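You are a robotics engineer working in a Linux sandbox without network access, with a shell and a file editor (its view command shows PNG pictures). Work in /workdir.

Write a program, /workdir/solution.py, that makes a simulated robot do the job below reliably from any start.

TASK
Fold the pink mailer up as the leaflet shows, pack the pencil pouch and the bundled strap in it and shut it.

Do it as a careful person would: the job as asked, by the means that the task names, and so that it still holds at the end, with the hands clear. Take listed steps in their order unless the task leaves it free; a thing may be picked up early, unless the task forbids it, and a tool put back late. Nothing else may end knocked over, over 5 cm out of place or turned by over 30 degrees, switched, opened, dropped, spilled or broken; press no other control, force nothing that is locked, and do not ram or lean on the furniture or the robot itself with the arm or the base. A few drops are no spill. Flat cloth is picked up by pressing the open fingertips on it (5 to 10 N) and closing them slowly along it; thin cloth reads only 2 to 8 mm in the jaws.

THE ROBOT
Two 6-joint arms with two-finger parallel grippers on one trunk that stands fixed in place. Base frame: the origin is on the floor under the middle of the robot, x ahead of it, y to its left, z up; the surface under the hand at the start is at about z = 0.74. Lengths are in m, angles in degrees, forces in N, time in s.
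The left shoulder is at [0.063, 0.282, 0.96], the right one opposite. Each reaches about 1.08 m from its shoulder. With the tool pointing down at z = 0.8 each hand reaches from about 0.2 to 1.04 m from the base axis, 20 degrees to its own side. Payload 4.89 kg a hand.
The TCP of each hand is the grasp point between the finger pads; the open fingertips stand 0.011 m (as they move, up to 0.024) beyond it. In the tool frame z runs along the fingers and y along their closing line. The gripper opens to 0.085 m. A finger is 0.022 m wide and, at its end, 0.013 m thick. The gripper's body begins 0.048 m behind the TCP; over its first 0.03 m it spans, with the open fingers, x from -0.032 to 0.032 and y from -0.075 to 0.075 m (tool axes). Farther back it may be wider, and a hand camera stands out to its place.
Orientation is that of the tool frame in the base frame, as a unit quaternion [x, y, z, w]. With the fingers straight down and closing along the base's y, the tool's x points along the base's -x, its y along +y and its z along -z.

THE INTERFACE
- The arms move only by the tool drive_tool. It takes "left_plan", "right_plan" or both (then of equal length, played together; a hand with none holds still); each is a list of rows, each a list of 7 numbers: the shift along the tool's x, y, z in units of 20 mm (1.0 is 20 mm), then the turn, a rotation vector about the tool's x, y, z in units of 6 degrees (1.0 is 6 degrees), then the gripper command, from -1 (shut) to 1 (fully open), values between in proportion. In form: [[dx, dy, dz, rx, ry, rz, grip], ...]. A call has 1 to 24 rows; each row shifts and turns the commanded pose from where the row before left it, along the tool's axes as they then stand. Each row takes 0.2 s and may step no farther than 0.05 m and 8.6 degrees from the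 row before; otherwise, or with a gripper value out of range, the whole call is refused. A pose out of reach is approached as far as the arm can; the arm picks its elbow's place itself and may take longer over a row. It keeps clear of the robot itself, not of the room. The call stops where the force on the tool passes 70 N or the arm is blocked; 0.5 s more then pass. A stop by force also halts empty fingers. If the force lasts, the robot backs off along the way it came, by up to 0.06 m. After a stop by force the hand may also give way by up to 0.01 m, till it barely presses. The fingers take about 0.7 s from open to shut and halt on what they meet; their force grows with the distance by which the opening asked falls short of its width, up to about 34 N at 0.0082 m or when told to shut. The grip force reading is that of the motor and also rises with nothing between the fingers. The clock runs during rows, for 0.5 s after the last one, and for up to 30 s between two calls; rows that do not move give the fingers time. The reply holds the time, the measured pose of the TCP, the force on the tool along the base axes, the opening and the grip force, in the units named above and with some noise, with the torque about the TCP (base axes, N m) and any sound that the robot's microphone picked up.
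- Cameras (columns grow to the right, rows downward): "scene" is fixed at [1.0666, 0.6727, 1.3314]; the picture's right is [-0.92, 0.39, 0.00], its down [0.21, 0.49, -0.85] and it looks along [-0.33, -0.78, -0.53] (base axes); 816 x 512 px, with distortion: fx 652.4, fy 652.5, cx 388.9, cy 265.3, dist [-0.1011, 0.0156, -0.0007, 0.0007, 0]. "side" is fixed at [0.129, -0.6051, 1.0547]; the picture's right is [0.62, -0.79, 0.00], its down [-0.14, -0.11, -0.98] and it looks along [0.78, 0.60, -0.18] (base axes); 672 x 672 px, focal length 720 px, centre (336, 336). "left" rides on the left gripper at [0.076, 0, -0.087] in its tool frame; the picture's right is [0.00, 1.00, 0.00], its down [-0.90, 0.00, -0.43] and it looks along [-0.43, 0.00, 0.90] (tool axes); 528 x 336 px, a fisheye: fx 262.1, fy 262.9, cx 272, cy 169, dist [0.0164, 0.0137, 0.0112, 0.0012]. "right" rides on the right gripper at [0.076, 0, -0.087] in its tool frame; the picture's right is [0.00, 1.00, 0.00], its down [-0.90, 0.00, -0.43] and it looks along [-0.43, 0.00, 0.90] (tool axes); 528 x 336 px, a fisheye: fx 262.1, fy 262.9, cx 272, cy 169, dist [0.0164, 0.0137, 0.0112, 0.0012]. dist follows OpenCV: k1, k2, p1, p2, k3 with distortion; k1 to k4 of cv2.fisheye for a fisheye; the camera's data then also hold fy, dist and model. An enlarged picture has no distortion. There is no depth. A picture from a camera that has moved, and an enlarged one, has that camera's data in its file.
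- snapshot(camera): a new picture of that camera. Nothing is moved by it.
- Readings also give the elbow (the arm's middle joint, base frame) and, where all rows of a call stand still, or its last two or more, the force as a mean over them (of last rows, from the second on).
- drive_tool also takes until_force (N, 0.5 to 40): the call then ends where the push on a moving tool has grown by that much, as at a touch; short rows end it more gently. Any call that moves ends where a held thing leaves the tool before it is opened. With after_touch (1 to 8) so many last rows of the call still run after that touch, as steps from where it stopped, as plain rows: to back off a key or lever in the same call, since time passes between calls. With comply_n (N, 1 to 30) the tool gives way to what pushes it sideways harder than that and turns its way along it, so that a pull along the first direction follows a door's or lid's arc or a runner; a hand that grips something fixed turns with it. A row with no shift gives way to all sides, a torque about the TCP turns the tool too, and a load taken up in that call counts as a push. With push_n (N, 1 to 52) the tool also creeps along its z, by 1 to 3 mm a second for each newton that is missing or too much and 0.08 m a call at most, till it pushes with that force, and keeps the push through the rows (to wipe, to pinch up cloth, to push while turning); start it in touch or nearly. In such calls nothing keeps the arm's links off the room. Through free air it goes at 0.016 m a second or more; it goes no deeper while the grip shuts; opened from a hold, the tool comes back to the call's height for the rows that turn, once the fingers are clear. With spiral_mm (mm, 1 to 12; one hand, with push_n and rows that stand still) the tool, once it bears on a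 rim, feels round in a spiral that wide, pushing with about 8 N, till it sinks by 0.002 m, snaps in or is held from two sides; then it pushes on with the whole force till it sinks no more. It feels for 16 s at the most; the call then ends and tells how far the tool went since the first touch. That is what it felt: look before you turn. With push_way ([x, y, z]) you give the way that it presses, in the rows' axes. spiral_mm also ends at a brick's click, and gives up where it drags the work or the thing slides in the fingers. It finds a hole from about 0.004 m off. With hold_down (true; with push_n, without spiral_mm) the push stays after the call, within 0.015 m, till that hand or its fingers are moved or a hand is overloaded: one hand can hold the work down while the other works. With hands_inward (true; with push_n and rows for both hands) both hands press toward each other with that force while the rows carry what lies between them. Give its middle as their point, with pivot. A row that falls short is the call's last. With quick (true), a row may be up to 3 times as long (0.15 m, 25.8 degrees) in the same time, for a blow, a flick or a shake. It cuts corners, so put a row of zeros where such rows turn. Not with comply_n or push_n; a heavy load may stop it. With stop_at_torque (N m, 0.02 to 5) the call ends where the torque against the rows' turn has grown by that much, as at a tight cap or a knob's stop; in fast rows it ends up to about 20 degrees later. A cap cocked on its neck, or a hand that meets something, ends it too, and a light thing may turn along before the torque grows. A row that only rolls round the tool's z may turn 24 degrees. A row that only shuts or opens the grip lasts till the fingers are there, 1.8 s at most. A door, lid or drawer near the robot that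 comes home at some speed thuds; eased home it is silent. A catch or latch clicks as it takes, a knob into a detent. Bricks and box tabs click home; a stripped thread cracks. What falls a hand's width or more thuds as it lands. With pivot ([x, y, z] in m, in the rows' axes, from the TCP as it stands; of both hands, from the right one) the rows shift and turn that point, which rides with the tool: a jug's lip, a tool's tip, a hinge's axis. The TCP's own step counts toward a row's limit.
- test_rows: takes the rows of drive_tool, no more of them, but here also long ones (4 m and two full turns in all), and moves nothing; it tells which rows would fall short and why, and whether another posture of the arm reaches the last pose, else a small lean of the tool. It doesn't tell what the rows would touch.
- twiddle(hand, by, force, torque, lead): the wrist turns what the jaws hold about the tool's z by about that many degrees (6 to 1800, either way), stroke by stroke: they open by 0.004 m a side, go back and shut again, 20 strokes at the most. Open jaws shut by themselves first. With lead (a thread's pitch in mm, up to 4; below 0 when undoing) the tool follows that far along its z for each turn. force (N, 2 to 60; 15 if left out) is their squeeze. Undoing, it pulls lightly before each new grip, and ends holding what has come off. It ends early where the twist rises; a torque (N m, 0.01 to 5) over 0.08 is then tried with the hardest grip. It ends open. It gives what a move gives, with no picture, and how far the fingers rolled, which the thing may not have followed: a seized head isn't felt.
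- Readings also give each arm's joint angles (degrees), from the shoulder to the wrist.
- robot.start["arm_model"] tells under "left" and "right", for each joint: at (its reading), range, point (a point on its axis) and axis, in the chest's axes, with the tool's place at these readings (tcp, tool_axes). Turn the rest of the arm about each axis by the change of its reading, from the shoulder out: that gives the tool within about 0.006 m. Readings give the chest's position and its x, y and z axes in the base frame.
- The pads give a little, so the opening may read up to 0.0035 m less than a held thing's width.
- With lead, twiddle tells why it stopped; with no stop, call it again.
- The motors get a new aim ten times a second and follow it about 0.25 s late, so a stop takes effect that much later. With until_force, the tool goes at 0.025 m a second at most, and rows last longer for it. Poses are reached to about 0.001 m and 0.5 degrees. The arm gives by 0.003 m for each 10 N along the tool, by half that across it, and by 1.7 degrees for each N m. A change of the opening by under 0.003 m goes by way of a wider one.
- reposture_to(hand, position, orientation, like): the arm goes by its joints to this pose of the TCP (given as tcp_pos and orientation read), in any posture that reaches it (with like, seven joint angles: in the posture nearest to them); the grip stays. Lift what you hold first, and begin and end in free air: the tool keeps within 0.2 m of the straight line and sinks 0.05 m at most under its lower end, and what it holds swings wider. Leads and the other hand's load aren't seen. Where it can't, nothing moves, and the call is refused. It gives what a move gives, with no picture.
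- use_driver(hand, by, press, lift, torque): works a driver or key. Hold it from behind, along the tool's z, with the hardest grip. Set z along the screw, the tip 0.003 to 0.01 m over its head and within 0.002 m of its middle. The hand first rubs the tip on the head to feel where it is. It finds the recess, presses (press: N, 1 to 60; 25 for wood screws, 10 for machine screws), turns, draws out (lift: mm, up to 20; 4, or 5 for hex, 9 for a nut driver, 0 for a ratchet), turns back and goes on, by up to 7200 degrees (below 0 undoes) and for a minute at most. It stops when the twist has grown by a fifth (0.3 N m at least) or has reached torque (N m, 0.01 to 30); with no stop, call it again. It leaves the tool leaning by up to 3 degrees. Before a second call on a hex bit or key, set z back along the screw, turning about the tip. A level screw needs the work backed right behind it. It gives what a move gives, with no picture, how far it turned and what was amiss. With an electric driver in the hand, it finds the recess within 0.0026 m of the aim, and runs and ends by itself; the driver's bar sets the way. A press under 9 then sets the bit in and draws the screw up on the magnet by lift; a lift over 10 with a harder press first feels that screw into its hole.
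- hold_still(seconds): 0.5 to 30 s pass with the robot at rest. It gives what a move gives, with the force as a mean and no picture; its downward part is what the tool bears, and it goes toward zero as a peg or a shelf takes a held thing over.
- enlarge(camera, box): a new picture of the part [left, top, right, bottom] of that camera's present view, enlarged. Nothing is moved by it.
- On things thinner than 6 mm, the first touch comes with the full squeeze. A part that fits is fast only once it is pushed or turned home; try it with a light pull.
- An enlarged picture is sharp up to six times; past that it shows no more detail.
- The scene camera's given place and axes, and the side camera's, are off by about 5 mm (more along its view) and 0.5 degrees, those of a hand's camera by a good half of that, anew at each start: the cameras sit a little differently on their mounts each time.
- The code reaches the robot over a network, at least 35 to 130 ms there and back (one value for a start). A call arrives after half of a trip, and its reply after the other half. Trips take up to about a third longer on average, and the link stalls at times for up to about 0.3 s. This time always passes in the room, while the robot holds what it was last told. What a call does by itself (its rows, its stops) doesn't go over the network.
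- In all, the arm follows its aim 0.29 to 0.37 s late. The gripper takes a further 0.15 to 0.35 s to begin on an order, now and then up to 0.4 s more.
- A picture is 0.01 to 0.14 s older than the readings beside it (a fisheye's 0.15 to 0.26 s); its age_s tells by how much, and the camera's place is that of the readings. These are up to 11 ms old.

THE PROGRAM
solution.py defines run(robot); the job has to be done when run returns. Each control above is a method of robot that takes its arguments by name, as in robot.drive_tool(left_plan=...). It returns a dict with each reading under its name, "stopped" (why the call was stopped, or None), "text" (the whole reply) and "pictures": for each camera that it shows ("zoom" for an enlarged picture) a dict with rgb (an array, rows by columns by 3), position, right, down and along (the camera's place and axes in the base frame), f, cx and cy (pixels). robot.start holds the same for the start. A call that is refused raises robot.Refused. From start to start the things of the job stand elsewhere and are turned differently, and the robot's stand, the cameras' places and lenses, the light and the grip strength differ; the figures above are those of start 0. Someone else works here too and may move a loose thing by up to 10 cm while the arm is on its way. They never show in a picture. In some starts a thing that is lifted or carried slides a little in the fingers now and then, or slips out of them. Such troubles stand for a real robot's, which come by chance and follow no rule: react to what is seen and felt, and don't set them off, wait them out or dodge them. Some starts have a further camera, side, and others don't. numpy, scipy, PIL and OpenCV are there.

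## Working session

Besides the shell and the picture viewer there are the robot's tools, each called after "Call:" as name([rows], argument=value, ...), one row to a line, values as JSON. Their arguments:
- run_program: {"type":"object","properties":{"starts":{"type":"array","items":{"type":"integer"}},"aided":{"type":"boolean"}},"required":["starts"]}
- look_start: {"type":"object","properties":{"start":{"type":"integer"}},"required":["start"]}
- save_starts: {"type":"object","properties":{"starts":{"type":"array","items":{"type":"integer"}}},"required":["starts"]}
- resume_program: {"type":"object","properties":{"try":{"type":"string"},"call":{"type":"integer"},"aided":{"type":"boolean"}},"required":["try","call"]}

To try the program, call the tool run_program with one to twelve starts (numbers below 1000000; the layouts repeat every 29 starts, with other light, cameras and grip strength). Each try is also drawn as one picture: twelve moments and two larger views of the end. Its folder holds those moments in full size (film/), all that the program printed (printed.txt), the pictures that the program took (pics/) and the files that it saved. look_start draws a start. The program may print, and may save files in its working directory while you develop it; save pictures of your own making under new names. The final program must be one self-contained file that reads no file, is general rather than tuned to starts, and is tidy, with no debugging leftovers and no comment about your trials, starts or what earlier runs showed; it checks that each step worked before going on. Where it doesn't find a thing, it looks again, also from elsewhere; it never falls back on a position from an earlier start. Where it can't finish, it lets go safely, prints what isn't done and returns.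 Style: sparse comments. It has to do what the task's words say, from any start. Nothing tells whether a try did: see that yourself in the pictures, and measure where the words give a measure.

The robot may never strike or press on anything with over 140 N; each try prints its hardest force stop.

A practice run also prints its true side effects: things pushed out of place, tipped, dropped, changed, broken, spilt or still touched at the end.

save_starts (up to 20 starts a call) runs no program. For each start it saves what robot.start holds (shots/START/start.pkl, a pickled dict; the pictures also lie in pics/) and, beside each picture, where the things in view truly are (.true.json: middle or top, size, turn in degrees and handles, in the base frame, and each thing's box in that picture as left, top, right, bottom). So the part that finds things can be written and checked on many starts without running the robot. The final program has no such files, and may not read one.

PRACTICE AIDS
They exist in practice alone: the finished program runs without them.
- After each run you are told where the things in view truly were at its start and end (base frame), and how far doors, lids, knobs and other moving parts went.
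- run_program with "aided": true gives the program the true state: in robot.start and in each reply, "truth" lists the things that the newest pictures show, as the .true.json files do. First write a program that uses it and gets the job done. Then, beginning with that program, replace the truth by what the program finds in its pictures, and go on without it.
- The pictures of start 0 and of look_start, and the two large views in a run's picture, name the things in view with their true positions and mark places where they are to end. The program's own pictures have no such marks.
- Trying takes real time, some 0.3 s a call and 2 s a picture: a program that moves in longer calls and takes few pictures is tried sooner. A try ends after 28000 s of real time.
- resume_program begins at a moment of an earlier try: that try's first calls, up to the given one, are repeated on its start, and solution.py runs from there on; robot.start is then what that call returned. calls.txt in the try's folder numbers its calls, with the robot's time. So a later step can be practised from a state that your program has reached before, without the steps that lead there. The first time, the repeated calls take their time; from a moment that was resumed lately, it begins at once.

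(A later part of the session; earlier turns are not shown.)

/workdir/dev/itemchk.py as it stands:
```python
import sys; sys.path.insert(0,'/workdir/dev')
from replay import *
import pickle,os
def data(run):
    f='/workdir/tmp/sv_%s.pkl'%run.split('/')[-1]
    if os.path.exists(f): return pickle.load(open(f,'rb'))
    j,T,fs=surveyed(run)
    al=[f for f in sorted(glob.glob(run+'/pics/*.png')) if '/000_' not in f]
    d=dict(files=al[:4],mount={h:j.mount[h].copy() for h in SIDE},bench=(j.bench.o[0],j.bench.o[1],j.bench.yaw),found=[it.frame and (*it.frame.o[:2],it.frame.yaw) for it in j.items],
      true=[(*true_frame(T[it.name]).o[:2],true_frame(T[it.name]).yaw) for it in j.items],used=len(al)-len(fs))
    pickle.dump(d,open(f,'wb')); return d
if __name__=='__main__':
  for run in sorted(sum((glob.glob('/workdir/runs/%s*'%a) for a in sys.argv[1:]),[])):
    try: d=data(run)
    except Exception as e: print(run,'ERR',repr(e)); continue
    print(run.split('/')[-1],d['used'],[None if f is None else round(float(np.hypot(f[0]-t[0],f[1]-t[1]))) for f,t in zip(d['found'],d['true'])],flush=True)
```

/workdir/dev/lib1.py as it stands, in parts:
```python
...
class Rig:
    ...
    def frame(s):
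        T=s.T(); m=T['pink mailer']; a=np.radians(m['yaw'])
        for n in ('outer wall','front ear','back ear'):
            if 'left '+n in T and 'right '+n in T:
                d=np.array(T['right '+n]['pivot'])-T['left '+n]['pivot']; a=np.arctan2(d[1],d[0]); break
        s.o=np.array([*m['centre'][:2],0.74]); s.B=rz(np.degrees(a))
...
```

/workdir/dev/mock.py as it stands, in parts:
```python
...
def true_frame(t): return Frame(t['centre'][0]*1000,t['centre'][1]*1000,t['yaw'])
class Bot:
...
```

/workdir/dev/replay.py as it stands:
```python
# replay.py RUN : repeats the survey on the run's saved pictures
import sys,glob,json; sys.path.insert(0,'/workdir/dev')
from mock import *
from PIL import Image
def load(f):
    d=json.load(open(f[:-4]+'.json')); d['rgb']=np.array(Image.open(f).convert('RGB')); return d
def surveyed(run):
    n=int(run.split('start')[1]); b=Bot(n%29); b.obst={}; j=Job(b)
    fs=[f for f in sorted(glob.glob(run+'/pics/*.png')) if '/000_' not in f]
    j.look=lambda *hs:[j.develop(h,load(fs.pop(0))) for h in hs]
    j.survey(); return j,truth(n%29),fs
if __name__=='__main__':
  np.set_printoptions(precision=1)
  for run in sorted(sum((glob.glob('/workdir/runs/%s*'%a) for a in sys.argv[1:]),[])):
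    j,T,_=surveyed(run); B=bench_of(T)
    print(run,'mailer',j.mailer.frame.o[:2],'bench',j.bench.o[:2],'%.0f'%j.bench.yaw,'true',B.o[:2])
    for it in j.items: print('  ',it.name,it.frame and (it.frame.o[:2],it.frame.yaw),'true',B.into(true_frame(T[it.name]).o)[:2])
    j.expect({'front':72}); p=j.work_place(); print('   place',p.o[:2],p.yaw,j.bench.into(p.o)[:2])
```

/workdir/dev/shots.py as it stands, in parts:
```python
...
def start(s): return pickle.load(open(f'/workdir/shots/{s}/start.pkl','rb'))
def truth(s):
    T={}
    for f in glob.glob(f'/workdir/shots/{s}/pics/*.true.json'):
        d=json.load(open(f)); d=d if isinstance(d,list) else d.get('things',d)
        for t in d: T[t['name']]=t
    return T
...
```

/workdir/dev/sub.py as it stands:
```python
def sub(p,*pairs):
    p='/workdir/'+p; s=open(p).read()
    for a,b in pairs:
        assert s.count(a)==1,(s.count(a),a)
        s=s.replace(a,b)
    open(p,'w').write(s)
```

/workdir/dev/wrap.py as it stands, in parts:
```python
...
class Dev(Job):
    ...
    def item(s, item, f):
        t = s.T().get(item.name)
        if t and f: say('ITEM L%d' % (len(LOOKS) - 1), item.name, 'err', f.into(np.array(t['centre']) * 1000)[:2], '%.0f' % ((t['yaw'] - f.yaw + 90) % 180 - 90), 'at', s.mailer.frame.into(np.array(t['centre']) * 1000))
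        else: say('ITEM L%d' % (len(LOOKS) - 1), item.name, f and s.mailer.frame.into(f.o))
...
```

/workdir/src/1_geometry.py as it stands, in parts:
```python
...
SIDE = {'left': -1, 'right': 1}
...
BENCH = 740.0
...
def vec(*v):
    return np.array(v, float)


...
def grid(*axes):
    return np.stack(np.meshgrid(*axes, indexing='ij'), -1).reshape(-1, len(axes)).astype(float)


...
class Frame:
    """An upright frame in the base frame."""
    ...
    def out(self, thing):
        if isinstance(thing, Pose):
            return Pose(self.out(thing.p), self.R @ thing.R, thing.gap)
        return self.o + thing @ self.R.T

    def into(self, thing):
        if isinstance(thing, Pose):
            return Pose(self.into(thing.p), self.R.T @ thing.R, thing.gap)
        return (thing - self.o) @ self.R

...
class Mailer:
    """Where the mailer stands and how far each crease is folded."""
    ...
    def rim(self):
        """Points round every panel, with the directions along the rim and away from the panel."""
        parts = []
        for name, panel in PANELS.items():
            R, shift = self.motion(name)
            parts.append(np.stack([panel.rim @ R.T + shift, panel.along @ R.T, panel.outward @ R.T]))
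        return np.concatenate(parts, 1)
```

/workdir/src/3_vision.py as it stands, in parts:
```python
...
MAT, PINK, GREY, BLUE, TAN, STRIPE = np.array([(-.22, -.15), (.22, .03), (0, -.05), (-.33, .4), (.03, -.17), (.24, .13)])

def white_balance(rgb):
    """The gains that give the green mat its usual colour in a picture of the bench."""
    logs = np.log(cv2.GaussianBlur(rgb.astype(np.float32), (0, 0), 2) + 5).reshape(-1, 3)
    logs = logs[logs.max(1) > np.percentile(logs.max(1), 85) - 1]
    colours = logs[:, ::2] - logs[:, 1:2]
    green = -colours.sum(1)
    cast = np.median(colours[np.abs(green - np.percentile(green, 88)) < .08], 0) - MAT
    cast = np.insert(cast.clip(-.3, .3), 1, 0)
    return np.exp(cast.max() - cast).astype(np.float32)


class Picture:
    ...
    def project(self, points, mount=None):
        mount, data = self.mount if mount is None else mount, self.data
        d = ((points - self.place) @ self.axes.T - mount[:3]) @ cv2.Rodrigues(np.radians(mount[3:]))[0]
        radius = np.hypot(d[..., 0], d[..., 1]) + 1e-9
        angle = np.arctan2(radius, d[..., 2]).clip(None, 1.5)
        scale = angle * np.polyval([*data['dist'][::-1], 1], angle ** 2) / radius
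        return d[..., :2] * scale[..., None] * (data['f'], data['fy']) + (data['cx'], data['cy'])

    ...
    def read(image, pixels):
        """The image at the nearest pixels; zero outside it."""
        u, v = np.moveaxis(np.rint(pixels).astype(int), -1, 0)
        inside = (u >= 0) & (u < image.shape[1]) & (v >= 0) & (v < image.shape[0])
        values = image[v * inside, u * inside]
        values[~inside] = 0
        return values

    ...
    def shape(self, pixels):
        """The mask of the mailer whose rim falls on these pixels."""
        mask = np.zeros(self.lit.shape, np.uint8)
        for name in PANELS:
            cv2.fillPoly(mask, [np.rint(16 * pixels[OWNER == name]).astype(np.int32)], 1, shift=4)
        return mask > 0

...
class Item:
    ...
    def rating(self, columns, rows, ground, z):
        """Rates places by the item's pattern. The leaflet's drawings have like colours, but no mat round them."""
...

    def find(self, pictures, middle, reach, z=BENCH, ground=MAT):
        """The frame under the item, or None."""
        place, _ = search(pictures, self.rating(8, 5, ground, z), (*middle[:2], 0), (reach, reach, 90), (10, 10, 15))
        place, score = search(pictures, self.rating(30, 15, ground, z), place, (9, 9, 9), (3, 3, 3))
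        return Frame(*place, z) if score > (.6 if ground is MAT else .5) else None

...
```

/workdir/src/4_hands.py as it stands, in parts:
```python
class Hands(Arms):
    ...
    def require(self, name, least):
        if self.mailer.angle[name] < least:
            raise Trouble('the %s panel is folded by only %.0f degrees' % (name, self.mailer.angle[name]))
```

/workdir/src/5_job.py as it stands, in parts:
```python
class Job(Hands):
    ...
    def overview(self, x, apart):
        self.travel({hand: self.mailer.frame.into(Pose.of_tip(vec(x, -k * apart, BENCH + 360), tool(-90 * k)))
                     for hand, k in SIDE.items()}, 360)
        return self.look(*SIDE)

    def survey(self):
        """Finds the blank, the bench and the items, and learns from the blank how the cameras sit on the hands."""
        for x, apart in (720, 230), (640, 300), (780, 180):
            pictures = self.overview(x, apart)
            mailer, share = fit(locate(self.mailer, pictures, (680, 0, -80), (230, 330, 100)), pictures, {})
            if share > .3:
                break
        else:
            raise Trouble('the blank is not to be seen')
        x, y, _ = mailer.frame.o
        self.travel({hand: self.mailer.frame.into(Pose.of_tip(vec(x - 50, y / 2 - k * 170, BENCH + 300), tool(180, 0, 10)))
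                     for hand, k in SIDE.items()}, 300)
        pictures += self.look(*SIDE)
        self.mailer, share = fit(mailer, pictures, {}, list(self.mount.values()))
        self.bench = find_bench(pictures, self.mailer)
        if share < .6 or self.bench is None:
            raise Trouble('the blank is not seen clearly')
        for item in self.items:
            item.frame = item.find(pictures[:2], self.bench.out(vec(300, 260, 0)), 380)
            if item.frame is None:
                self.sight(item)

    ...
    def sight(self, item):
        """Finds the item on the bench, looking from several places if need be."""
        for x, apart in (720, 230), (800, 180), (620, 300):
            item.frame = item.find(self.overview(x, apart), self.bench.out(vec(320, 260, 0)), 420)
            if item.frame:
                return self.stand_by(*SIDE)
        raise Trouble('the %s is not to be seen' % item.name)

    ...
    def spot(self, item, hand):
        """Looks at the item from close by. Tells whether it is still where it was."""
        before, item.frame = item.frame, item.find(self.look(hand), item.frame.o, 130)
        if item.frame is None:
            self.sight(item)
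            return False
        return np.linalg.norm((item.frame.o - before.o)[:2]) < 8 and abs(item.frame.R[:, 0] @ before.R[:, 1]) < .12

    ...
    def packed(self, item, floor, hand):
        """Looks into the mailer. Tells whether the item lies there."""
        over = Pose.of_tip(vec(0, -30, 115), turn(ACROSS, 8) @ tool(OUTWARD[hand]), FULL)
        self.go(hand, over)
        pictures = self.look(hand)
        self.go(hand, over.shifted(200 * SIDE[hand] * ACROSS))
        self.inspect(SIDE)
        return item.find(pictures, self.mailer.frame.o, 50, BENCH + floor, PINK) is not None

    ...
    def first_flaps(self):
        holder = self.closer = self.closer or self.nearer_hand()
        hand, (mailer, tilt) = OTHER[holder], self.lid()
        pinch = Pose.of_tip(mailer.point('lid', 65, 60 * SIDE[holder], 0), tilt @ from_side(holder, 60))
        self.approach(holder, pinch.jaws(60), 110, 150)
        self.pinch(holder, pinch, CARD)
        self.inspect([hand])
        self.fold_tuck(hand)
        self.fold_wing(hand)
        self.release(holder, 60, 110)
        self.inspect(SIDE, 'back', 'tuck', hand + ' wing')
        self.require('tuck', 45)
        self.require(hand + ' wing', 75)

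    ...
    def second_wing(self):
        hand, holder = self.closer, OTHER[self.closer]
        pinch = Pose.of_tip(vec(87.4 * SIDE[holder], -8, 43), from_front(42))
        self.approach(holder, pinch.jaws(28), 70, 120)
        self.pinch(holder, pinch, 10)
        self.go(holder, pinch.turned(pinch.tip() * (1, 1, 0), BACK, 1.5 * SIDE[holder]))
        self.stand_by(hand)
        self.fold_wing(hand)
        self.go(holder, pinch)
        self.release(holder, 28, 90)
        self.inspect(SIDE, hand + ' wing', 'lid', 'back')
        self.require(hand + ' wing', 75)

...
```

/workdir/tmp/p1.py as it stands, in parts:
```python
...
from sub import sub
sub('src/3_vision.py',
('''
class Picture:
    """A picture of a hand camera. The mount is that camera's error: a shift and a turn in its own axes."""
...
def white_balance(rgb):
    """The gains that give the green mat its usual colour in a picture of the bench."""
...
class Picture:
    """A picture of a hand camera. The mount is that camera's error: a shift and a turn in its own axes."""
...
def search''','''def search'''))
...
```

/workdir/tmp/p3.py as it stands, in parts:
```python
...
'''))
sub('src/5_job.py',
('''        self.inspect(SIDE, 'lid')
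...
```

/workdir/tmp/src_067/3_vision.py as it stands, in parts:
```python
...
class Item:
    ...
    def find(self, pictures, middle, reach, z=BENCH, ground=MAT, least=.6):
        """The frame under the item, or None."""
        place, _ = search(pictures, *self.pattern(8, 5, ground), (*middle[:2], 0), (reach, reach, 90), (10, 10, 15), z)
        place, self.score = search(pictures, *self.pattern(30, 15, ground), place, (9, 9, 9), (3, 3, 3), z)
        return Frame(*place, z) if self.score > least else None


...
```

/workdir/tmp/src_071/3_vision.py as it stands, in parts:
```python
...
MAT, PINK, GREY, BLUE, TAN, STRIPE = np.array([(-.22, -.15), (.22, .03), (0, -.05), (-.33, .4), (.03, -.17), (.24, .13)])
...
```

```bash
cd /workdir; export OMP_NUM_THREADS=1 OPENBLAS_NUM_THREADS=1; rm -f tmp/sv_*.pkl; (python dev/itemchk.py 081 080 073 > tmp/ic1.txt 2>&1 &  python dev/itemchk.py 078 079 076 077 > tmp/ic2.txt 2>&1; wait); cat tmp/ic1.txt tmp/ic2.txt
```

```text
073_start20 4 [1, 2]
073_start21 4 [3, 1]
073_start22 4 [2, 2]
073_start23 4 [2, 1]
080_start245634 4 [2, 4]
080_start30468 4 [2, 1]
080_start343599 4 [1, 0]
080_start506589 4 [3, 1]
080_start594819 4 [1, 2]
080_start622500 4 [2, 2]
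080_start659007 4 [1, 0]
080_start705989 4 [2, 2]
080_start707780 4 [2, 2]
080_start758533 4 [1, 1]
080_start801464 4 [1, 1]
080_start802558 4 [2, 1]
081_start178371 4 [2, 2]
081_start183357 4 [2, 1]
081_start432256 4 [1, 1]
081_start432771 4 [1, 3]
/workdir/runs/081_start445410 ERR FileNotFoundError(2, 'No such file or directory')
081_start485474 4 [2, 3]
/workdir/runs/081_start534842 ERR FileNotFoundError(2, 'No such file or directory')
081_start561071 4 [3, 1]
/workdir/runs/081_start745269 ERR FileNotFoundError(2, 'No such file or directory')
081_start815444 4 [2, 1]
/workdir/runs/081_start817159 ERR FileNotFoundError(2, 'No such file or directory')
081_start825595 4 [2, 1]
/workdir/runs/076_start24 ERR FileNotFoundError(2, 'No such file or directory')
/workdir/runs/076_start25 ERR FileNotFoundError(2, 'No such file or directory')
/workdir/runs/076_start26 ERR FileNotFoundError(2, 'No such file or directory')
/workdir/runs/076_start27 ERR FileNotFoundError(2, 'No such file or directory')
/workdir/runs/076_start28 ERR FileNotFoundError(2, 'No such file or directory')
077_start107 4 [1, 3]
/workdir/runs/077_start112 ERR FileNotFoundError(2, 'No such file or directory')
/workdir/runs/077_start53 ERR FileNotFoundError(2, 'No such file or directory')
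077_start71 4 [0, 3]
077_start87 4 [2, 2]
077_start94 4 [1, 1]
078_start109 4 [2, 2]
078_start117 4 [2, 3]
078_start126 4 [3, 2]
078_start147 4 [2, 2]
079_start130 4 [2, 3]
079_start132 4 [1, 1]
079_start137 4 [3, 2]
079_start150 4 [2, 1]
079_start153 4 [3, 1]
079_start164 4 [2, 2]
/workdir/runs/079_start170 ERR FileNotFoundError(2, 'No such file or directory')
079_start177 4 [1, 0]
```

Call:
save_starts(starts=[24,25,26,27,28,1001,1002,1003,1004,1005,1006,1007,1008,1009,1010,1011,1012,1013,1014,1015])

```text
shots/24: start.pkl, pics/000_scene.true.json, pics/000_right.true.json, pics/000_left.true.json, pics/000_side.true.json
shots/25: start.pkl, pics/000_scene.true.json, pics/000_right.true.json, pics/000_left.true.json, pics/000_side.true.json
shots/26: start.pkl, pics/000_scene.true.json, pics/000_right.true.json, pics/000_left.true.json, pics/000_side.true.json
shots/27: start.pkl, pics/000_scene.true.json, pics/000_right.true.json, pics/000_left.true.json, pics/000_side.true.json
shots/28: start.pkl, pics/000_scene.true.json, pics/000_right.true.json, pics/000_left.true.json, pics/000_side.true.json
shots/1001: start.pkl, pics/000_scene.true.json, pics/000_right.true.json, pics/000_left.true.json, pics/000_side.true.json
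shots/1002: start.pkl, pics/000_scene.true.json, pics/000_right.true.json, pics/000_left.true.json, pics/000_side.true.json
shots/1003: start.pkl, pics/000_scene.true.json, pics/000_right.true.json, pics/000_left.true.json, pics/000_side.true.json
shots/1004: start.pkl, pics/000_scene.true.json, pics/000_right.true.json, pics/000_left.true.json, pics/000_side.true.json
shots/1005: start.pkl, pics/000_scene.true.json, pics/000_right.true.json, pics/000_left.true.json, pics/000_side.true.json
shots/1006: start.pkl, pics/000_scene.true.json, pics/000_right.true.json, pics/000_left.true.json, pics/000_side.true.json
shots/1007: start.pkl, pics/000_scene.true.json, pics/000_right.true.json, pics/000_left.true.json, pics/000_side.true.json
shots/1008: start.pkl, pics/000_scene.true.json, pics/000_right.true.json, pics/000_left.true.json, pics/000_side.true.json
shots/1009: start.pkl, pics/000_scene.true.json, pics/000_right.true.json, pics/000_left.true.json, pics/000_side.true.json
shots/1010: start.pkl, pics/000_scene.true.json, pics/000_right.true.json, pics/000_left.true.json, pics/000_side.true.json
shots/1011: start.pkl, pics/000_scene.true.json, pics/000_right.true.json, pics/000_left.true.json, pics/000_side.true.json
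shots/1012: start.pkl, pics/000_scene.true.json, pics/000_right.true.json, pics/000_left.true.json, pics/000_side.true.json
shots/1013: start.pkl, pics/000_scene.true.json, pics/000_right.true.json, pics/000_left.true.json, pics/000_side.true.json
shots/1014: start.pkl, pics/000_scene.true.json, pics/000_right.true.json, pics/000_left.true.json, pics/000_side.true.json
shots/1015: start.pkl, pics/000_scene.true.json, pics/000_right.true.json, pics/000_left.true.json, pics/000_side.true.json
```

```bash
cd /workdir; cat dev/shots.py; cat dev/itemsc.py
```

```text
import json,glob,pickle,numpy as np
def start(s): return pickle.load(open(f'/workdir/shots/{s}/start.pkl','rb'))
def truth(s):
    T={}
    for f in glob.glob(f'/workdir/shots/{s}/pics/*.true.json'):
        d=json.load(open(f)); d=d if isinstance(d,list) else d.get('things',d)
        for t in d: T[t['name']]=t
    return T
def overlay(p,m,k=2):
    import cv2
    im=cv2.resize(p.data['rgb'],None,fx=k,fy=k,interpolation=cv2.INTER_CUBIC).copy()
    _,px,nr=p.outline(m)
    if len(px):
        d,f=p.edges(px,nr,2)
        for (u,v),dd,ff in zip(px,d,f): cv2.circle(im,(int((u+.5)*k),int((v+.5)*k)),1,(0,0,255) if ff and abs(dd)<1.5 else (255,0,0),-1)
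    return im
import sys; sys.path.insert(0,'/workdir/dev')
from replay import *
import pickle
np.set_printoptions(precision=2)
rows=[]
for f in sorted(glob.glob('/workdir/tmp/sv_*.pkl')):
    d=pickle.load(open(f,'rb')); pics=[Picture(load(x),d['mount']['left' if 'left' in x else 'right']) for x in d['files'][:2]]
    B=Frame(*d['bench']); items=Job(Bot(0)).items; out=[]
    for it,t in zip(items,d['true']):
        mid=B.out(vec(300,260,0)); P=it.pattern(8,5,MAT); Q=it.pattern(30,15,MAT)
        places=vec(*mid[:2],0)+grid(np.arange(-380,381,10),np.arange(-380,381,10),np.arange(-90,91,15))
        sc=np.max([p.match(*P,places,BENCH,True) for p in pics],0); near=np.hypot(*(places[:,:2]-t[:2]).T)<50
        bf=places[~near][sc[~near].argmax()]
        pl,ft=search(pics,*Q,vec(*t),(9,9,9),(3,3,3),BENCH,True); ff=search(pics,*Q,bf,(9,9,9),(3,3,3),BENCH,True)[1]
        sh=max(p.read(p.green,p.project(placed(Q[0][np.all(Q[1]==MAT,1)],pl[None],BENCH))).mean() for p in pics)
        out+=[sc[near].max(),sc[~near].max(),ft,ff,sh]
    rows.append(out)
    if out[0]-out[1]<.2 or out[5]-out[6]<.15: print(f[-16:-4],np.array(out),flush=True)
rows=np.array(rows); print(len(rows),'cols: coarse true,false, fine true,false, green share x2'); print('min',rows.min(0)); print('max',rows.max(0))
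```

```bash
cd /workdir; export OMP_NUM_THREADS=1 OPENBLAS_NUM_THREADS=1; (python dev/itemchk.py 081 079_start170 > tmp/ic1.txt 2>&1 &  python dev/itemchk.py 076 077 > tmp/ic2.txt 2>&1; wait); cat tmp/ic1.txt tmp/ic2.txt | tr '\n' ';'
cat > dev/itemsc.py <<'E'
# margins of the true item over the best false place in the survey pictures; optional synthetic cast/exposure
import sys; sys.path.insert(0,'/workdir/dev')
from replay import *
import pickle
np.set_printoptions(precision=2); cv2.setNumThreads(1)
def margins(f):
    d=pickle.load(open(f,'rb')); Ds=[load(x) for x in d['files'][:2]]
    pics=[Picture(D,d['mount']['left' if 'left' in x else 'right'],white_balance(D['rgb'])) for D,x in zip(Ds,d['files'])]
    B=Frame(*d['bench']); items=Job(Bot(0)).items; out=[]; where=[]
    for it,t in zip(items,d['true']):
        mid=B.out(vec(300,260,0)); P=it.rating(8,5,MAT,BENCH); Q=it.rating(30,15,MAT,BENCH)
        places=vec(*mid[:2],0)+grid(np.arange(-380,381,10),np.arange(-380,381,10),np.arange(-90,91,15))
        sc=np.max([P(p,places) for p in pics],0); near=np.hypot(*(places[:,:2]-t[:2]).T)<50
        bf=places[~near][sc[~near].argmax()]
        ft=search(pics,Q,vec(*t),(9,9,9),(3,3,3))[1]; bf,ff=search(pics,Q,bf,(9,9,9),(3,3,3))
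        out+=[sc[near].max(),sc[~near].max(),ft,ff]; where+=[*B.into(vec(*bf[:2],0))[:2],*B.into(vec(*t[:2],0))[:2]]
    return f[-19:-4],np.array(out),np.array(where)
if __name__=='__main__':
    from multiprocessing import Pool
    R=Pool(2).map(margins,sorted(glob.glob('/workdir/tmp/sv_*.pkl')))
    for n,o,w in R:
        if o[0]-o[1]<.15 or o[4]-o[5]<.15 or o[3]>.58 or o[7]>.58: print(n,o,w.round())
    A=np.array([r[1] for r in R]); W=np.array([r[2] for r in R]); print(len(A),'coarse true,false, fine true,false x2'); print('min',A.min(0)); print('med',np.median(A,0)); print('max',A.max(0)); print(W.min(0),W.max(0))
E
time python dev/itemsc.py
```

```text
079_start170 4 [1, 2];081_start178371 4 [2, 2];081_start183357 4 [2, 1];081_start432256 4 [1, 1];081_start432771 4 [1, 3];081_start445410 4 [1, 1];081_start485474 4 [2, 3];081_start534842 4 [1, 2];081_start561071 4 [3, 1];081_start745269 4 [3, 1];081_start815444 4 [2, 1];081_start817159 4 [1, 1];081_start825595 4 [2, 1];076_start24 4 [1, 1];076_start25 4 [1, 1];076_start26 4 [2, 1];076_start27 4 [3, 2];076_start28 4 [2, 2];077_start107 4 [1, 3];077_start112 4 [2, 2];077_start53 4 [1, 1];077_start71 4 [0, 3];077_start87 4 [2, 2];077_start94 4 [1, 1];/sv_073_start20 [0.96 0.59 0.92 0.6  0.88 0.61 0.84 0.51] [682. 365.  74. 257. 589. 408. 511. 415.]
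/sv_073_start21 [0.93 0.77 0.9  0.64 0.93 0.61 0.87 0.55] [666. 356.  85. 392. 586. 270. 529. 270.]
/sv_076_start24 [0.95 0.6  0.93 0.61 0.88 0.61 0.88 0.56] [682. 362. 139. 346. 589. 368. 545. 305.]
/sv_076_start26 [0.97 0.59 0.94 0.61 0.94 0.6  0.88 0.55] [680. 356.  81. 338. 597. 232. 548. 238.]
sv_077_start107 [0.97 0.61 0.93 0.62 0.92 0.6  0.85 0.55] [679. 364.  71. 256. 586. 408. 508. 415.]
/sv_077_start53 [0.95 0.61 0.93 0.62 0.91 0.61 0.87 0.56] [679. 360. 140. 346. 589. 366. 546. 302.]
sv_078_start117 [0.95 0.7  0.92 0.6  0.92 0.59 0.86 0.51] [672. 356.  73. 345. 585. 317. 512. 326.]
sv_079_start130 [0.95 0.67 0.91 0.6  0.93 0.57 0.84 0.49] [667. 357.  96. 359. 486. 379. 539. 376.]
sv_079_start137 [0.94 0.66 0.92 0.66 0.95 0.63 0.87 0.56] [673. 358.  85. 395. 584. 272. 529. 272.]
sv_079_start177 [0.95 0.62 0.91 0.61 0.93 0.56 0.87 0.48] [678. 364.  91. 385. 541. 129. 571. 200.]
080_start245634 [0.8  0.67 0.85 0.5  0.89 0.56 0.84 0.44] [436. 125.  74. 388. 513. 373. 462. 405.]
_080_start30468 [0.96 0.62 0.9  0.63 0.93 0.54 0.92 0.47] [679. 364.  89. 375. 522. 270. 511. 205.]
080_start622500 [0.85 0.57 0.83 0.62 0.79 0.59 0.91 0.56] [679. 354. 112. 358. 579. 291. 546. 336.]
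080_start659007 [0.91 0.63 0.88 0.63 0.92 0.62 0.91 0.52] [681. 363.  71. 378. 585. 255. 544. 302.]
080_start758533 [0.97 0.58 0.94 0.61 0.74 0.57 0.86 0.53] [681. 366.  88. 284. 594. 258. 566. 317.]
080_start801464 [0.95 0.6  0.92 0.61 0.88 0.62 0.84 0.54] [682. 365.  74. 256. 589. 411. 512. 414.]
080_start802558 [0.93 0.6  0.88 0.6  0.97 0.56 0.89 0.57] [681. 355. 109. 414. 572. 384. 511. 330.]
081_start178371 [0.95 0.72 0.91 0.63 0.91 0.59 0.86 0.55] [675. 359.  87. 395. 588. 273. 532. 274.]
081_start432771 [0.78 0.67 0.85 0.51 0.91 0.55 0.84 0.45] [437. 127.  70. 385. 438. 360. 458. 403.]
081_start445410 [0.89 0.69 0.92 0.63 0.92 0.61 0.86 0.54] [679. 360.  75. 246. 589. 389. 512. 373.]
081_start485474 [0.88 0.66 0.82 0.68 0.92 0.61 0.83 0.5 ] [677. 361.  98. 362. 605. 383. 541. 378.]
081_start534842 [0.95 0.63 0.93 0.63 0.9  0.6  0.88 0.54] [676. 363. 138. 349. 598. 354. 543. 305.]
081_start817159 [0.97 0.6  0.93 0.61 0.93 0.55 0.87 0.55] [680. 358.  85. 342. 597. 301. 551. 241.]
51 coarse true,false, fine true,false x2
min [0.78 0.53 0.82 0.45 0.73 0.51 0.68 0.44]
med [0.95 0.58 0.91 0.52 0.92 0.57 0.87 0.52]
max [0.97 0.77 0.94 0.68 0.97 0.63 0.93 0.57]
[ 75.88  70.9   67.04 188.35 438.08 128.61 458.24 200.19] [684.82 539.32 140.27 414.23 605.52 460.82 571.1  414.92]
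real	6m27.927s
user	10m14.486s
sys	1m3.811s
```

```bash
cd /workdir; cat > tmp/p2.py <<'E'
import sys; sys.path.insert(0,'dev')
from sub import sub
sub('src/3_vision.py',
('''    def find(self, pictures, middle, reach, z=BENCH, ground=MAT):
        """The frame under the item, or None."""''','''    def find(self, pictures, middle, reach, least, z=BENCH, ground=MAT):
        """The frame under the item, or None if no place scores so well."""'''),
('''score > (.6 if ground is MAT else .5) else None''','''score > least else None'''),
('''

def white_balance''','''CLEAR, LIKELY, FAINT = .72, .6, .5


def white_balance'''))
sub('src/5_job.py',
('self.bench.out(vec(300, 260, 0)), 380)','self.bench.out(vec(300, 260, 0)), 380, CLEAR)'),
('''        for x, apart in (720, 230), (800, 180), (620, 300):
            item.frame = item.find(self.overview(x, apart), self.bench.out(vec(320, 260, 0)), 420)
''','''        pictures = []
        for x, apart, least in (720, 230, CLEAR), (800, 180, CLEAR), (620, 300, LIKELY):
            pictures += self.overview(x, apart)
            item.frame = item.find(pictures, self.bench.out(vec(320, 260, 0)), 420, least)
'''),
('item.frame.o, 130)','item.frame.o, 130, LIKELY)'),
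('self.mailer.frame.o, 50, BENCH + floor, PINK)','self.mailer.frame.o, 50, FAINT, BENCH + floor, PINK)'),
("""        self.require('tuck', 45)
        self.require(hand + ' wing', 75)""","""        self.require('tuck', 45)
        self.require(hand + ' wing', 65)"""),
("""'lid', 'back')
        self.require(hand + ' wing', 75)""","""'lid', 'back')
        self.require(hand + ' wing', 65)"""))
E
python tmp/p2.py; sed -n 1,22p src/3_vision.py
cat > tmp/mo.py <<'E'
import sys,glob
from PIL import Image,ImageDraw
ns=[int(a) for a in sys.argv[1:]]; W,H=220,140; M=Image.new('RGB',(6*W,H*((len(ns)*2+5)//6))); D=ImageDraw.Draw(M); i=0
for n in ns:
    for h in 'left','right':
        M.paste(Image.open(f'/workdir/shots/{n}/pics/000_{h}.png').resize((W,H)),(i%6*W,i//6*H)); D.text((i%6*W+3,i//6*H+3),f'{n} {h}',fill=(255,255,0)); i+=1
M.save('/workdir/tmp/m.png')
E
python tmp/mo.py $(seq 1001 1015)
```

```text
# Colours are log(red / green) and log(blue / green).
MAT, PINK, GREY, BLUE, TAN, STRIPE = np.array([(-.22, -.15), (.22, .03), (0, -.05), (-.33, .4), (.03, -.17), (.24, .13)])
CLEAR, LIKELY, FAINT = .72, .6, .5


def white_balance(rgb):
    """The gains that give the green mat its usual colour in a picture of the bench."""
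    logs = np.log(cv2.GaussianBlur(rgb.astype(np.float32), (0, 0), 2) + 5).reshape(-1, 3)
    logs = logs[logs.max(1) > np.percentile(logs.max(1), 85) - 1]
    colours = logs[:, ::2] - logs[:, 1:2]
    green = -colours.sum(1)
    cast = np.median(colours[np.abs(green - np.percentile(green, 88)) < .08], 0) - MAT
    cast = np.insert(cast.clip(-.3, .3), 1, 0)
    return np.exp(cast.max() - cast).astype(np.float32)


class Picture:
    """A picture of a hand camera. The mount is that camera's error: a shift and a turn in its own axes."""

    def __init__(self, data, mount, gains=1):
```

View /workdir/tmp/m.png

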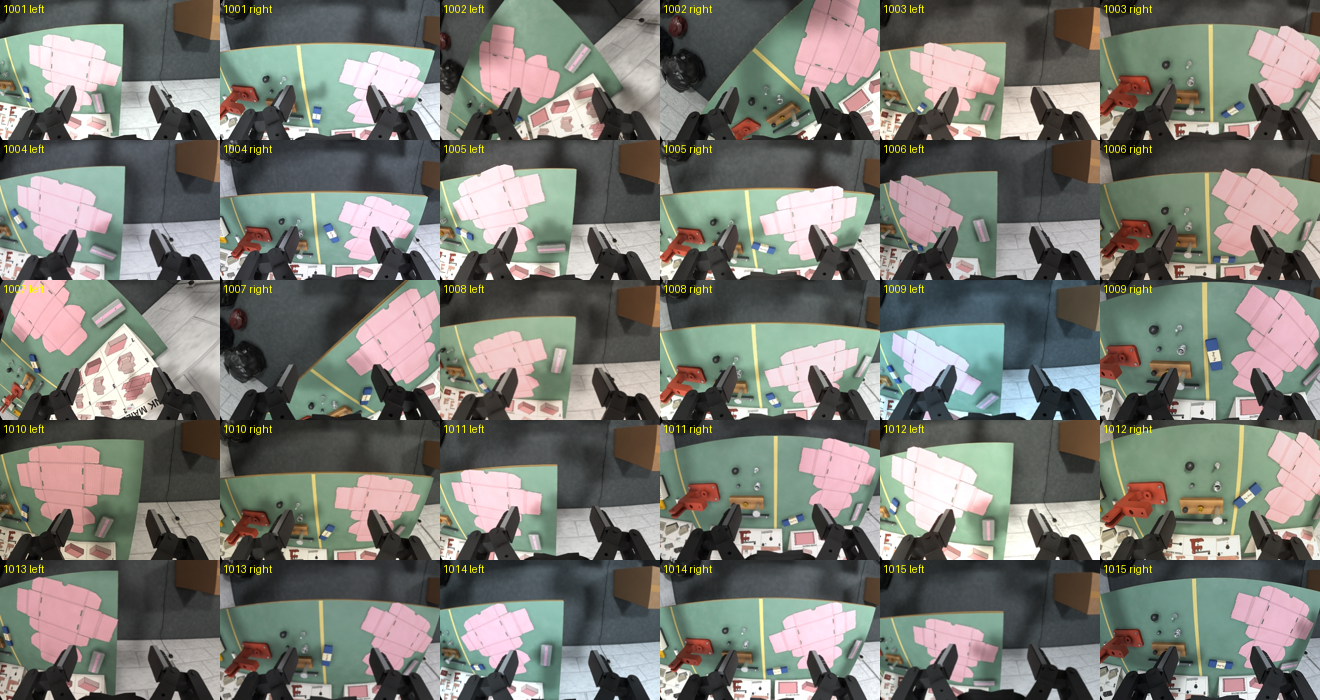

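Call:
save_starts(starts=[1016,1017,1018,1019,1020,1021,1022,1023,1024,1025,1026,1027,1028,1029,1030,1031,1032,1033,1034,1035])

```text
shots/1016: start.pkl, pics/000_scene.true.json, pics/000_right.true.json, pics/000_left.true.json, pics/000_side.true.json
shots/1017: start.pkl, pics/000_scene.true.json, pics/000_right.true.json, pics/000_left.true.json, pics/000_side.true.json
shots/1018: start.pkl, pics/000_scene.true.json, pics/000_right.true.json, pics/000_left.true.json, pics/000_side.true.json
shots/1019: start.pkl, pics/000_scene.true.json, pics/000_right.true.json, pics/000_left.true.json, pics/000_side.true.json
shots/1020: start.pkl, pics/000_scene.true.json, pics/000_right.true.json, pics/000_left.true.json, pics/000_side.true.json
shots/1021: start.pkl, pics/000_scene.true.json, pics/000_right.true.json, pics/000_left.true.json, pics/000_side.true.json
shots/1022: start.pkl, pics/000_scene.true.json, pics/000_right.true.json, pics/000_left.true.json, pics/000_side.true.json
shots/1023: start.pkl, pics/000_scene.true.json, pics/000_right.true.json, pics/000_left.true.json, pics/000_side.true.json
shots/1024: start.pkl, pics/000_scene.true.json, pics/000_right.true.json, pics/000_left.true.json, pics/000_side.true.json
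shots/1025: start.pkl, pics/000_scene.true.json, pics/000_right.true.json, pics/000_left.true.json, pics/000_side.true.json
shots/1026: start.pkl, pics/000_scene.true.json, pics/000_right.true.json, pics/000_left.true.json, pics/000_side.true.json
shots/1027: start.pkl, pics/000_scene.true.json, pics/000_right.true.json, pics/000_left.true.json, pics/000_side.true.json
shots/1028: start.pkl, pics/000_scene.true.json, pics/000_right.true.json, pics/000_left.true.json, pics/000_side.true.json
shots/1029: start.pkl, pics/000_scene.true.json, pics/000_right.true.json, pics/000_left.true.json, pics/000_side.true.json
shots/1030: start.pkl, pics/000_scene.true.json, pics/000_right.true.json, pics/000_left.true.json, pics/000_side.true.json
shots/1031: start.pkl, pics/000_scene.true.json, pics/000_right.true.json, pics/000_left.true.json, pics/000_side.true.json
shots/1032: start.pkl, pics/000_scene.true.json, pics/000_right.true.json, pics/000_left.true.json, pics/000_side.true.json
shots/1033: start.pkl, pics/000_scene.true.json, pics/000_right.true.json, pics/000_left.true.json, pics/000_side.true.json
shots/1034: start.pkl, pics/000_scene.true.json, pics/000_right.true.json, pics/000_left.true.json, pics/000_side.true.json
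shots/1035: start.pkl, pics/000_scene.true.json, pics/000_right.true.json, pics/000_left.true.json, pics/000_side.true.json
```

Call:
save_starts(starts=[1036,1037,1038,1039,1040,1041,1042,1043,1044,1045,1046,1047,1048,1049,1050,1051,1052,1053,1054,1055])

```text
shots/1036: start.pkl, pics/000_scene.true.json, pics/000_right.true.json, pics/000_left.true.json, pics/000_side.true.json
shots/1037: start.pkl, pics/000_scene.true.json, pics/000_right.true.json, pics/000_left.true.json, pics/000_side.true.json
shots/1038: start.pkl, pics/000_scene.true.json, pics/000_right.true.json, pics/000_left.true.json, pics/000_side.true.json
shots/1039: start.pkl, pics/000_scene.true.json, pics/000_right.true.json, pics/000_left.true.json, pics/000_side.true.json
shots/1040: start.pkl, pics/000_scene.true.json, pics/000_right.true.json, pics/000_left.true.json, pics/000_side.true.json
shots/1041: start.pkl, pics/000_scene.true.json, pics/000_right.true.json, pics/000_left.true.json, pics/000_side.true.json
shots/1042: start.pkl, pics/000_scene.true.json, pics/000_right.true.json, pics/000_left.true.json, pics/000_side.true.json
shots/1043: start.pkl, pics/000_scene.true.json, pics/000_right.true.json, pics/000_left.true.json, pics/000_side.true.json
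shots/1044: start.pkl, pics/000_scene.true.json, pics/000_right.true.json, pics/000_left.true.json, pics/000_side.true.json
shots/1045: start.pkl, pics/000_scene.true.json, pics/000_right.true.json, pics/000_left.true.json, pics/000_side.true.json
shots/1046: start.pkl, pics/000_scene.true.json, pics/000_right.true.json, pics/000_left.true.json, pics/000_side.true.json
shots/1047: start.pkl, pics/000_scene.true.json, pics/000_right.true.json, pics/000_left.true.json, pics/000_side.true.json
shots/1048: start.pkl, pics/000_scene.true.json, pics/000_right.true.json, pics/000_left.true.json, pics/000_side.true.json
shots/1049: start.pkl, pics/000_scene.true.json, pics/000_right.true.json, pics/000_left.true.json, pics/000_side.true.json
shots/1050: start.pkl, pics/000_scene.true.json, pics/000_right.true.json, pics/000_left.true.json, pics/000_side.true.json
shots/1051: start.pkl, pics/000_scene.true.json, pics/000_right.true.json, pics/000_left.true.json, pics/000_side.true.json
shots/1052: start.pkl, pics/000_scene.true.json, pics/000_right.true.json, pics/000_left.true.json, pics/000_side.true.json
shots/1053: start.pkl, pics/000_scene.true.json, pics/000_right.true.json, pics/000_left.true.json, pics/000_side.true.json
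shots/1054: start.pkl, pics/000_scene.true.json, pics/000_right.true.json, pics/000_left.true.json, pics/000_side.true.json
shots/1055: start.pkl, pics/000_scene.true.json, pics/000_right.true.json, pics/000_left.true.json, pics/000_side.true.json
```

Call:
save_starts(starts=[1056,1057,1058,1059,1060,1061,1062,1063,1064,1065,1066,1067,1068,1069,1070,1071,1072,1073,1074,1075])

```text
shots/1056: start.pkl, pics/000_scene.true.json, pics/000_right.true.json, pics/000_left.true.json, pics/000_side.true.json
shots/1057: start.pkl, pics/000_scene.true.json, pics/000_right.true.json, pics/000_left.true.json, pics/000_side.true.json
shots/1058: start.pkl, pics/000_scene.true.json, pics/000_right.true.json, pics/000_left.true.json, pics/000_side.true.json
shots/1059: start.pkl, pics/000_scene.true.json, pics/000_right.true.json, pics/000_left.true.json, pics/000_side.true.json
shots/1060: start.pkl, pics/000_scene.true.json, pics/000_right.true.json, pics/000_left.true.json, pics/000_side.true.json
shots/1061: start.pkl, pics/000_scene.true.json, pics/000_right.true.json, pics/000_left.true.json, pics/000_side.true.json
shots/1062: start.pkl, pics/000_scene.true.json, pics/000_right.true.json, pics/000_left.true.json, pics/000_side.true.json
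shots/1063: start.pkl, pics/000_scene.true.json, pics/000_right.true.json, pics/000_left.true.json, pics/000_side.true.json
shots/1064: start.pkl, pics/000_scene.true.json, pics/000_right.true.json, pics/000_left.true.json, pics/000_side.true.json
shots/1065: start.pkl, pics/000_scene.true.json, pics/000_right.true.json, pics/000_left.true.json, pics/000_side.true.json
shots/1066: start.pkl, pics/000_scene.true.json, pics/000_right.true.json, pics/000_left.true.json, pics/000_side.true.json
shots/1067: start.pkl, pics/000_scene.true.json, pics/000_right.true.json, pics/000_left.true.json, pics/000_side.true.json
shots/1068: start.pkl, pics/000_scene.true.json, pics/000_right.true.json, pics/000_left.true.json, pics/000_side.true.json
shots/1069: start.pkl, pics/000_scene.true.json, pics/000_right.true.json, pics/000_left.true.json, pics/000_side.true.json
shots/1070: start.pkl, pics/000_scene.true.json, pics/000_right.true.json, pics/000_left.true.json, pics/000_side.true.json
shots/1071: start.pkl, pics/000_scene.true.json, pics/000_right.true.json, pics/000_left.true.json, pics/000_side.true.json
shots/1072: start.pkl, pics/000_scene.true.json, pics/000_right.true.json, pics/000_left.true.json, pics/000_side.true.json
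shots/1073: start.pkl, pics/000_scene.true.json, pics/000_right.true.json, pics/000_left.true.json, pics/000_side.true.json
shots/1074: start.pkl, pics/000_scene.true.json, pics/000_right.true.json, pics/000_left.true.json, pics/000_side.true.json
shots/1075: start.pkl, pics/000_scene.true.json, pics/000_right.true.json, pics/000_left.true.json, pics/000_side.true.json
```

Call:
save_starts(starts=[1076,1077,1078,1079,1080,1081,1082,1083,1084,1085,1086,1087,1088,1089,1090,1091,1092,1093,1094,1095])

```text
shots/1076: start.pkl, pics/000_scene.true.json, pics/000_right.true.json, pics/000_left.true.json, pics/000_side.true.json
shots/1077: start.pkl, pics/000_scene.true.json, pics/000_right.true.json, pics/000_left.true.json, pics/000_side.true.json
shots/1078: start.pkl, pics/000_scene.true.json, pics/000_right.true.json, pics/000_left.true.json, pics/000_side.true.json
shots/1079: start.pkl, pics/000_scene.true.json, pics/000_right.true.json, pics/000_left.true.json, pics/000_side.true.json
shots/1080: start.pkl, pics/000_scene.true.json, pics/000_right.true.json, pics/000_left.true.json, pics/000_side.true.json
shots/1081: start.pkl, pics/000_scene.true.json, pics/000_right.true.json, pics/000_left.true.json, pics/000_side.true.json
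shots/1082: start.pkl, pics/000_scene.true.json, pics/000_right.true.json, pics/000_left.true.json, pics/000_side.true.json
shots/1083: start.pkl, pics/000_scene.true.json, pics/000_right.true.json, pics/000_left.true.json, pics/000_side.true.json
shots/1084: start.pkl, pics/000_scene.true.json, pics/000_right.true.json, pics/000_left.true.json, pics/000_side.true.json
shots/1085: start.pkl, pics/000_scene.true.json, pics/000_right.true.json, pics/000_left.true.json, pics/000_side.true.json
shots/1086: start.pkl, pics/000_scene.true.json, pics/000_right.true.json, pics/000_left.true.json, pics/000_side.true.json
shots/1087: start.pkl, pics/000_scene.true.json, pics/000_right.true.json, pics/000_left.true.json, pics/000_side.true.json
shots/1088: start.pkl, pics/000_scene.true.json, pics/000_right.true.json, pics/000_left.true.json, pics/000_side.true.json
shots/1089: start.pkl, pics/000_scene.true.json, pics/000_right.true.json, pics/000_left.true.json, pics/000_side.true.json
shots/1090: start.pkl, pics/000_scene.true.json, pics/000_right.true.json, pics/000_left.true.json, pics/000_side.true.json
shots/1091: start.pkl, pics/000_scene.true.json, pics/000_right.true.json, pics/000_left.true.json, pics/000_side.true.json
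shots/1092: start.pkl, pics/000_scene.true.json, pics/000_right.true.json, pics/000_left.true.json, pics/000_side.true.json
shots/1093: start.pkl, pics/000_scene.true.json, pics/000_right.true.json, pics/000_left.true.json, pics/000_side.true.json
shots/1094: start.pkl, pics/000_scene.true.json, pics/000_right.true.json, pics/000_left.true.json, pics/000_side.true.json
shots/1095: start.pkl, pics/000_scene.true.json, pics/000_right.true.json, pics/000_left.true.json, pics/000_side.true.json
```

```bash
cd /workdir; cat > dev/camstat.py <<'E'
import sys; sys.path.insert(0,'/workdir/dev')
from replay import *
import os
np.set_printoptions(precision=2,suppress=True,linewidth=200)
rows=[];names=[]
for n in sorted(int(os.path.basename(d)) for d in glob.glob('/workdir/shots/*')):
    T=truth(n)
    if 'pink mailer' not in T: continue
    m=Mailer(true_frame(T['pink mailer'])); P,_,out=m.rim()
    ins=np.linalg.norm((P+20*out)[:,None]-P,axis=2).min(1)>17
    for h in SIDE:
        D=start(n)['pictures'][h]; p=Picture(D,np.zeros(6)); raw=D['rgb'].astype(np.float32); rgb=raw+5; C=np.log(rgb[...,::2]/rgb[...,1:2])
        def med(pts,im):
            px=p.project(m.frame.out(pts)); k=p.read(p.lit,px); return np.median(p.read(im,px)[k],0) if k.sum()>10 else np.full(im.shape[2],np.nan)
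        g=white_balance(D['rgb']); est=-np.log(g[::2]/g[1])+MAT
        grey=raw.mean(2); noise=np.median(np.abs(grey-cv2.GaussianBlur(grey,(0,0),1.5)))
        gr=np.hypot(*np.gradient(cv2.GaussianBlur(grey,(0,0),.5))); g2=np.hypot(*np.gradient(cv2.GaussianBlur(grey,(0,0),2)))
        rows.append((*med((P+20*out)[ins],C),*est,*med((P-15*out)[ins],raw),noise,np.percentile(gr,99.5)/np.percentile(g2,99.5))); names.append('%d%s'%(n,h[0]))
R=np.array(rows); print(len(R),'mat r,b | est r,b | card RGB | noise | sharp')
for q in 0,2,10,50,90,98,100: print(q,np.nanpercentile(R,q,0))
def show(t,key,k=6):
    print(t)
    for i in np.argsort(-np.nan_to_num(key,nan=-1e9))[:k]: print('  ',names[i],R[i])
show('cast',np.abs(R[:,:2]-MAT).max(1),12); show('est err',np.abs(R[:,:2]-R[:,2:4]).max(1),5); show('bright',R[:,5],5); show('dark',-R[:,5],3); show('noise',R[:,7],3); show('blur',-R[:,8],3)
E
python dev/camstat.py
```

```text
248 mat r,b | est r,b | card RGB | noise | sharp
0 [ -0.04  -0.06  -0.39  -0.24 174.   133.   141.     0.69   1.64]
2 [  0.    -0.02  -0.28  -0.21 198.   146.94 149.82   0.74   1.69]
10 [  0.04  -0.01  -0.26  -0.19 212.   161.7  168.     0.78   1.78]
50 [  0.17   0.03  -0.21  -0.14 247.   200.   206.     0.88   2.04]
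90 [  0.27   0.07  -0.17  -0.09 255.   237.3  247.     0.99   2.32]
98 [  0.32   0.09  -0.03  -0.02 255.   255.   255.     1.06   2.47]
100 [  0.34   0.11   0.04   0.02 255.   255.   255.     1.23   2.71]
cast
   1067r [  0.34   0.01  -0.17  -0.19 243.   171.   173.     1.     2.11]
   21r [  0.33   0.    -0.19  -0.19 200.   142.   142.     0.77   2.02]
   1043l [  0.32   0.03  -0.18  -0.16 212.   151.   157.     0.83   2.22]
   1089l [  0.32   0.    -0.18  -0.19 226.   162.   163.     0.88   1.83]
   1010l [  0.32  -0.03  -0.19  -0.23 218.   157.   152.     0.92   2.3 ]
   1089r [  0.32   0.01  -0.19  -0.18 205.   147.   150.     0.85   2.05]
   1054r [  0.31  -0.01  -0.19  -0.2  201.   144.   144.     0.76   1.84]
   1013l [  0.3    0.04  -0.21  -0.15 220.   160.   167.     0.83   1.94]
   1091r [  0.3    0.01  -0.21  -0.19 216.   158.   160.     0.82   2.09]
   1052l [  0.3    0.05  -0.21  -0.14 224.   164.   174.     0.85   2.14]
   1054l [  0.3   -0.01  -0.2   -0.2  202.   148.   147.     0.97   2.24]
   1025l [  0.3    0.03  -0.2   -0.15 220.   161.   167.     0.91   1.88]
est err
   1031r [  0.25   0.05  -0.27  -0.15 174.   133.   141.     0.81   1.93]
   1045l [  0.24   0.06  -0.29  -0.13 198.   154.   165.     0.94   2.16]
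   1094l [  0.29   0.06  -0.23  -0.13 203.   151.   162.     0.94   2.23]
   1094r [  0.24   0.08  -0.28  -0.11 205.   160.   174.     0.98   2.22]
   1060l [  0.29   0.02  -0.22  -0.17 204.   150.   154.     1.02   2.21]
bright
   19r [  0.    -0.    -0.18  -0.2  255.   255.   255.     0.9    1.93]
   1030r [  0.     0.    -0.17  -0.17 255.   255.   255.     0.89   2.02]
   1030l [  0.     0.    -0.14  -0.18 255.   255.   255.     0.94   2.33]
   1063l [  0.     0.    -0.23  -0.1  255.   255.   255.     0.79   1.78]
   1053l [  0.     0.    -0.25  -0.14 255.   255.   255.     0.98   2.4 ]
dark
   1031r [  0.25   0.05  -0.27  -0.15 174.   133.   141.     0.81   1.93]
   1043r [  0.25   0.05  -0.23  -0.14 180.   137.   145.     0.79   2.03]
   21r [  0.33   0.    -0.19  -0.19 200.   142.   142.     0.77   2.02]
noise
   1007l [  0.26   0.03  -0.21  -0.16 254.   192.   199.     1.23   2.71]
   10l [  0.2    0.08  -0.21  -0.09 234.   188.   206.     1.19   2.52]
   16l [  0.09   0.01  -0.14  -0.17 255.   225.   227.     1.07   2.3 ]
blur
   1074r [  0.28   0.08  -0.23  -0.11 203.   151.   165.     0.76   1.64]
   1083r [  0.14   0.09  -0.27  -0.09 254.   213.   234.     0.91   1.66]
   1016l [  0.14   0.02  -0.16  -0.14 255.   214.   219.     0.84   1.67]
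```

```bash
cd /workdir; cat >> dev/camstat.py <<'E'
print('=====');show('cast by estimate',np.abs(R[:,2:4]-MAT).max(1),14); print('white cards',[n for n,r in zip(names,R) if r[5]>250])
E
python dev/camstat.py | sed -n '/=====/,$p'
```

```text
=====
cast by estimate
   1075l [  0.11   0.01   0.04  -0.03 255.   224.   227.     1.     2.07]
   23l [  0.17   0.01   0.03  -0.02 255.   211.   215.     0.82   1.96]
   1067l [  0.25   0.03   0.02  -0.01 244.   186.   192.     0.93   2.13]
   1034l [  0.14   0.03   0.     0.02 238.   205.   213.     0.78   1.98]
   1082l [  0.1   -0.02  -0.    -0.07 212.   190.   187.     0.85   2.18]
   5l [  0.2    0.06  -0.03   0.01 251.   201.   213.     0.85   1.99]
   1040l [  0.17   0.07  -0.05   0.02 255.   208.   224.     0.94   1.84]
   1009l [ -0.04   0.06  -0.39  -0.02 230.   231.   255.     0.81   2.04]
   1025r [  0.15   0.11  -0.36  -0.08 201.   171.   191.     0.81   1.78]
   7l [  0.16  -0.06  -0.09  -0.24 255.   210.   198.     0.8    1.93]
   1035r [  0.03   0.07  -0.28  -0.06 236.   223.   241.     0.9    2.05]
   28l [  0.14   0.1   -0.23  -0.06 255.   215.   241.     1.     2.48]
   1084r [  0.14  -0.01  -0.13  -0.18 239.   203.   202.     0.85   2.05]
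   1026l [  0.08   0.02  -0.13  -0.14 255.   227.   235.     0.93   1.98]
white cards ['7r', '8r', '19r', '1030l', '1030r', '1041r', '1053l', '1055l', '1063l', '1072r', '1084l', '1085r']
```

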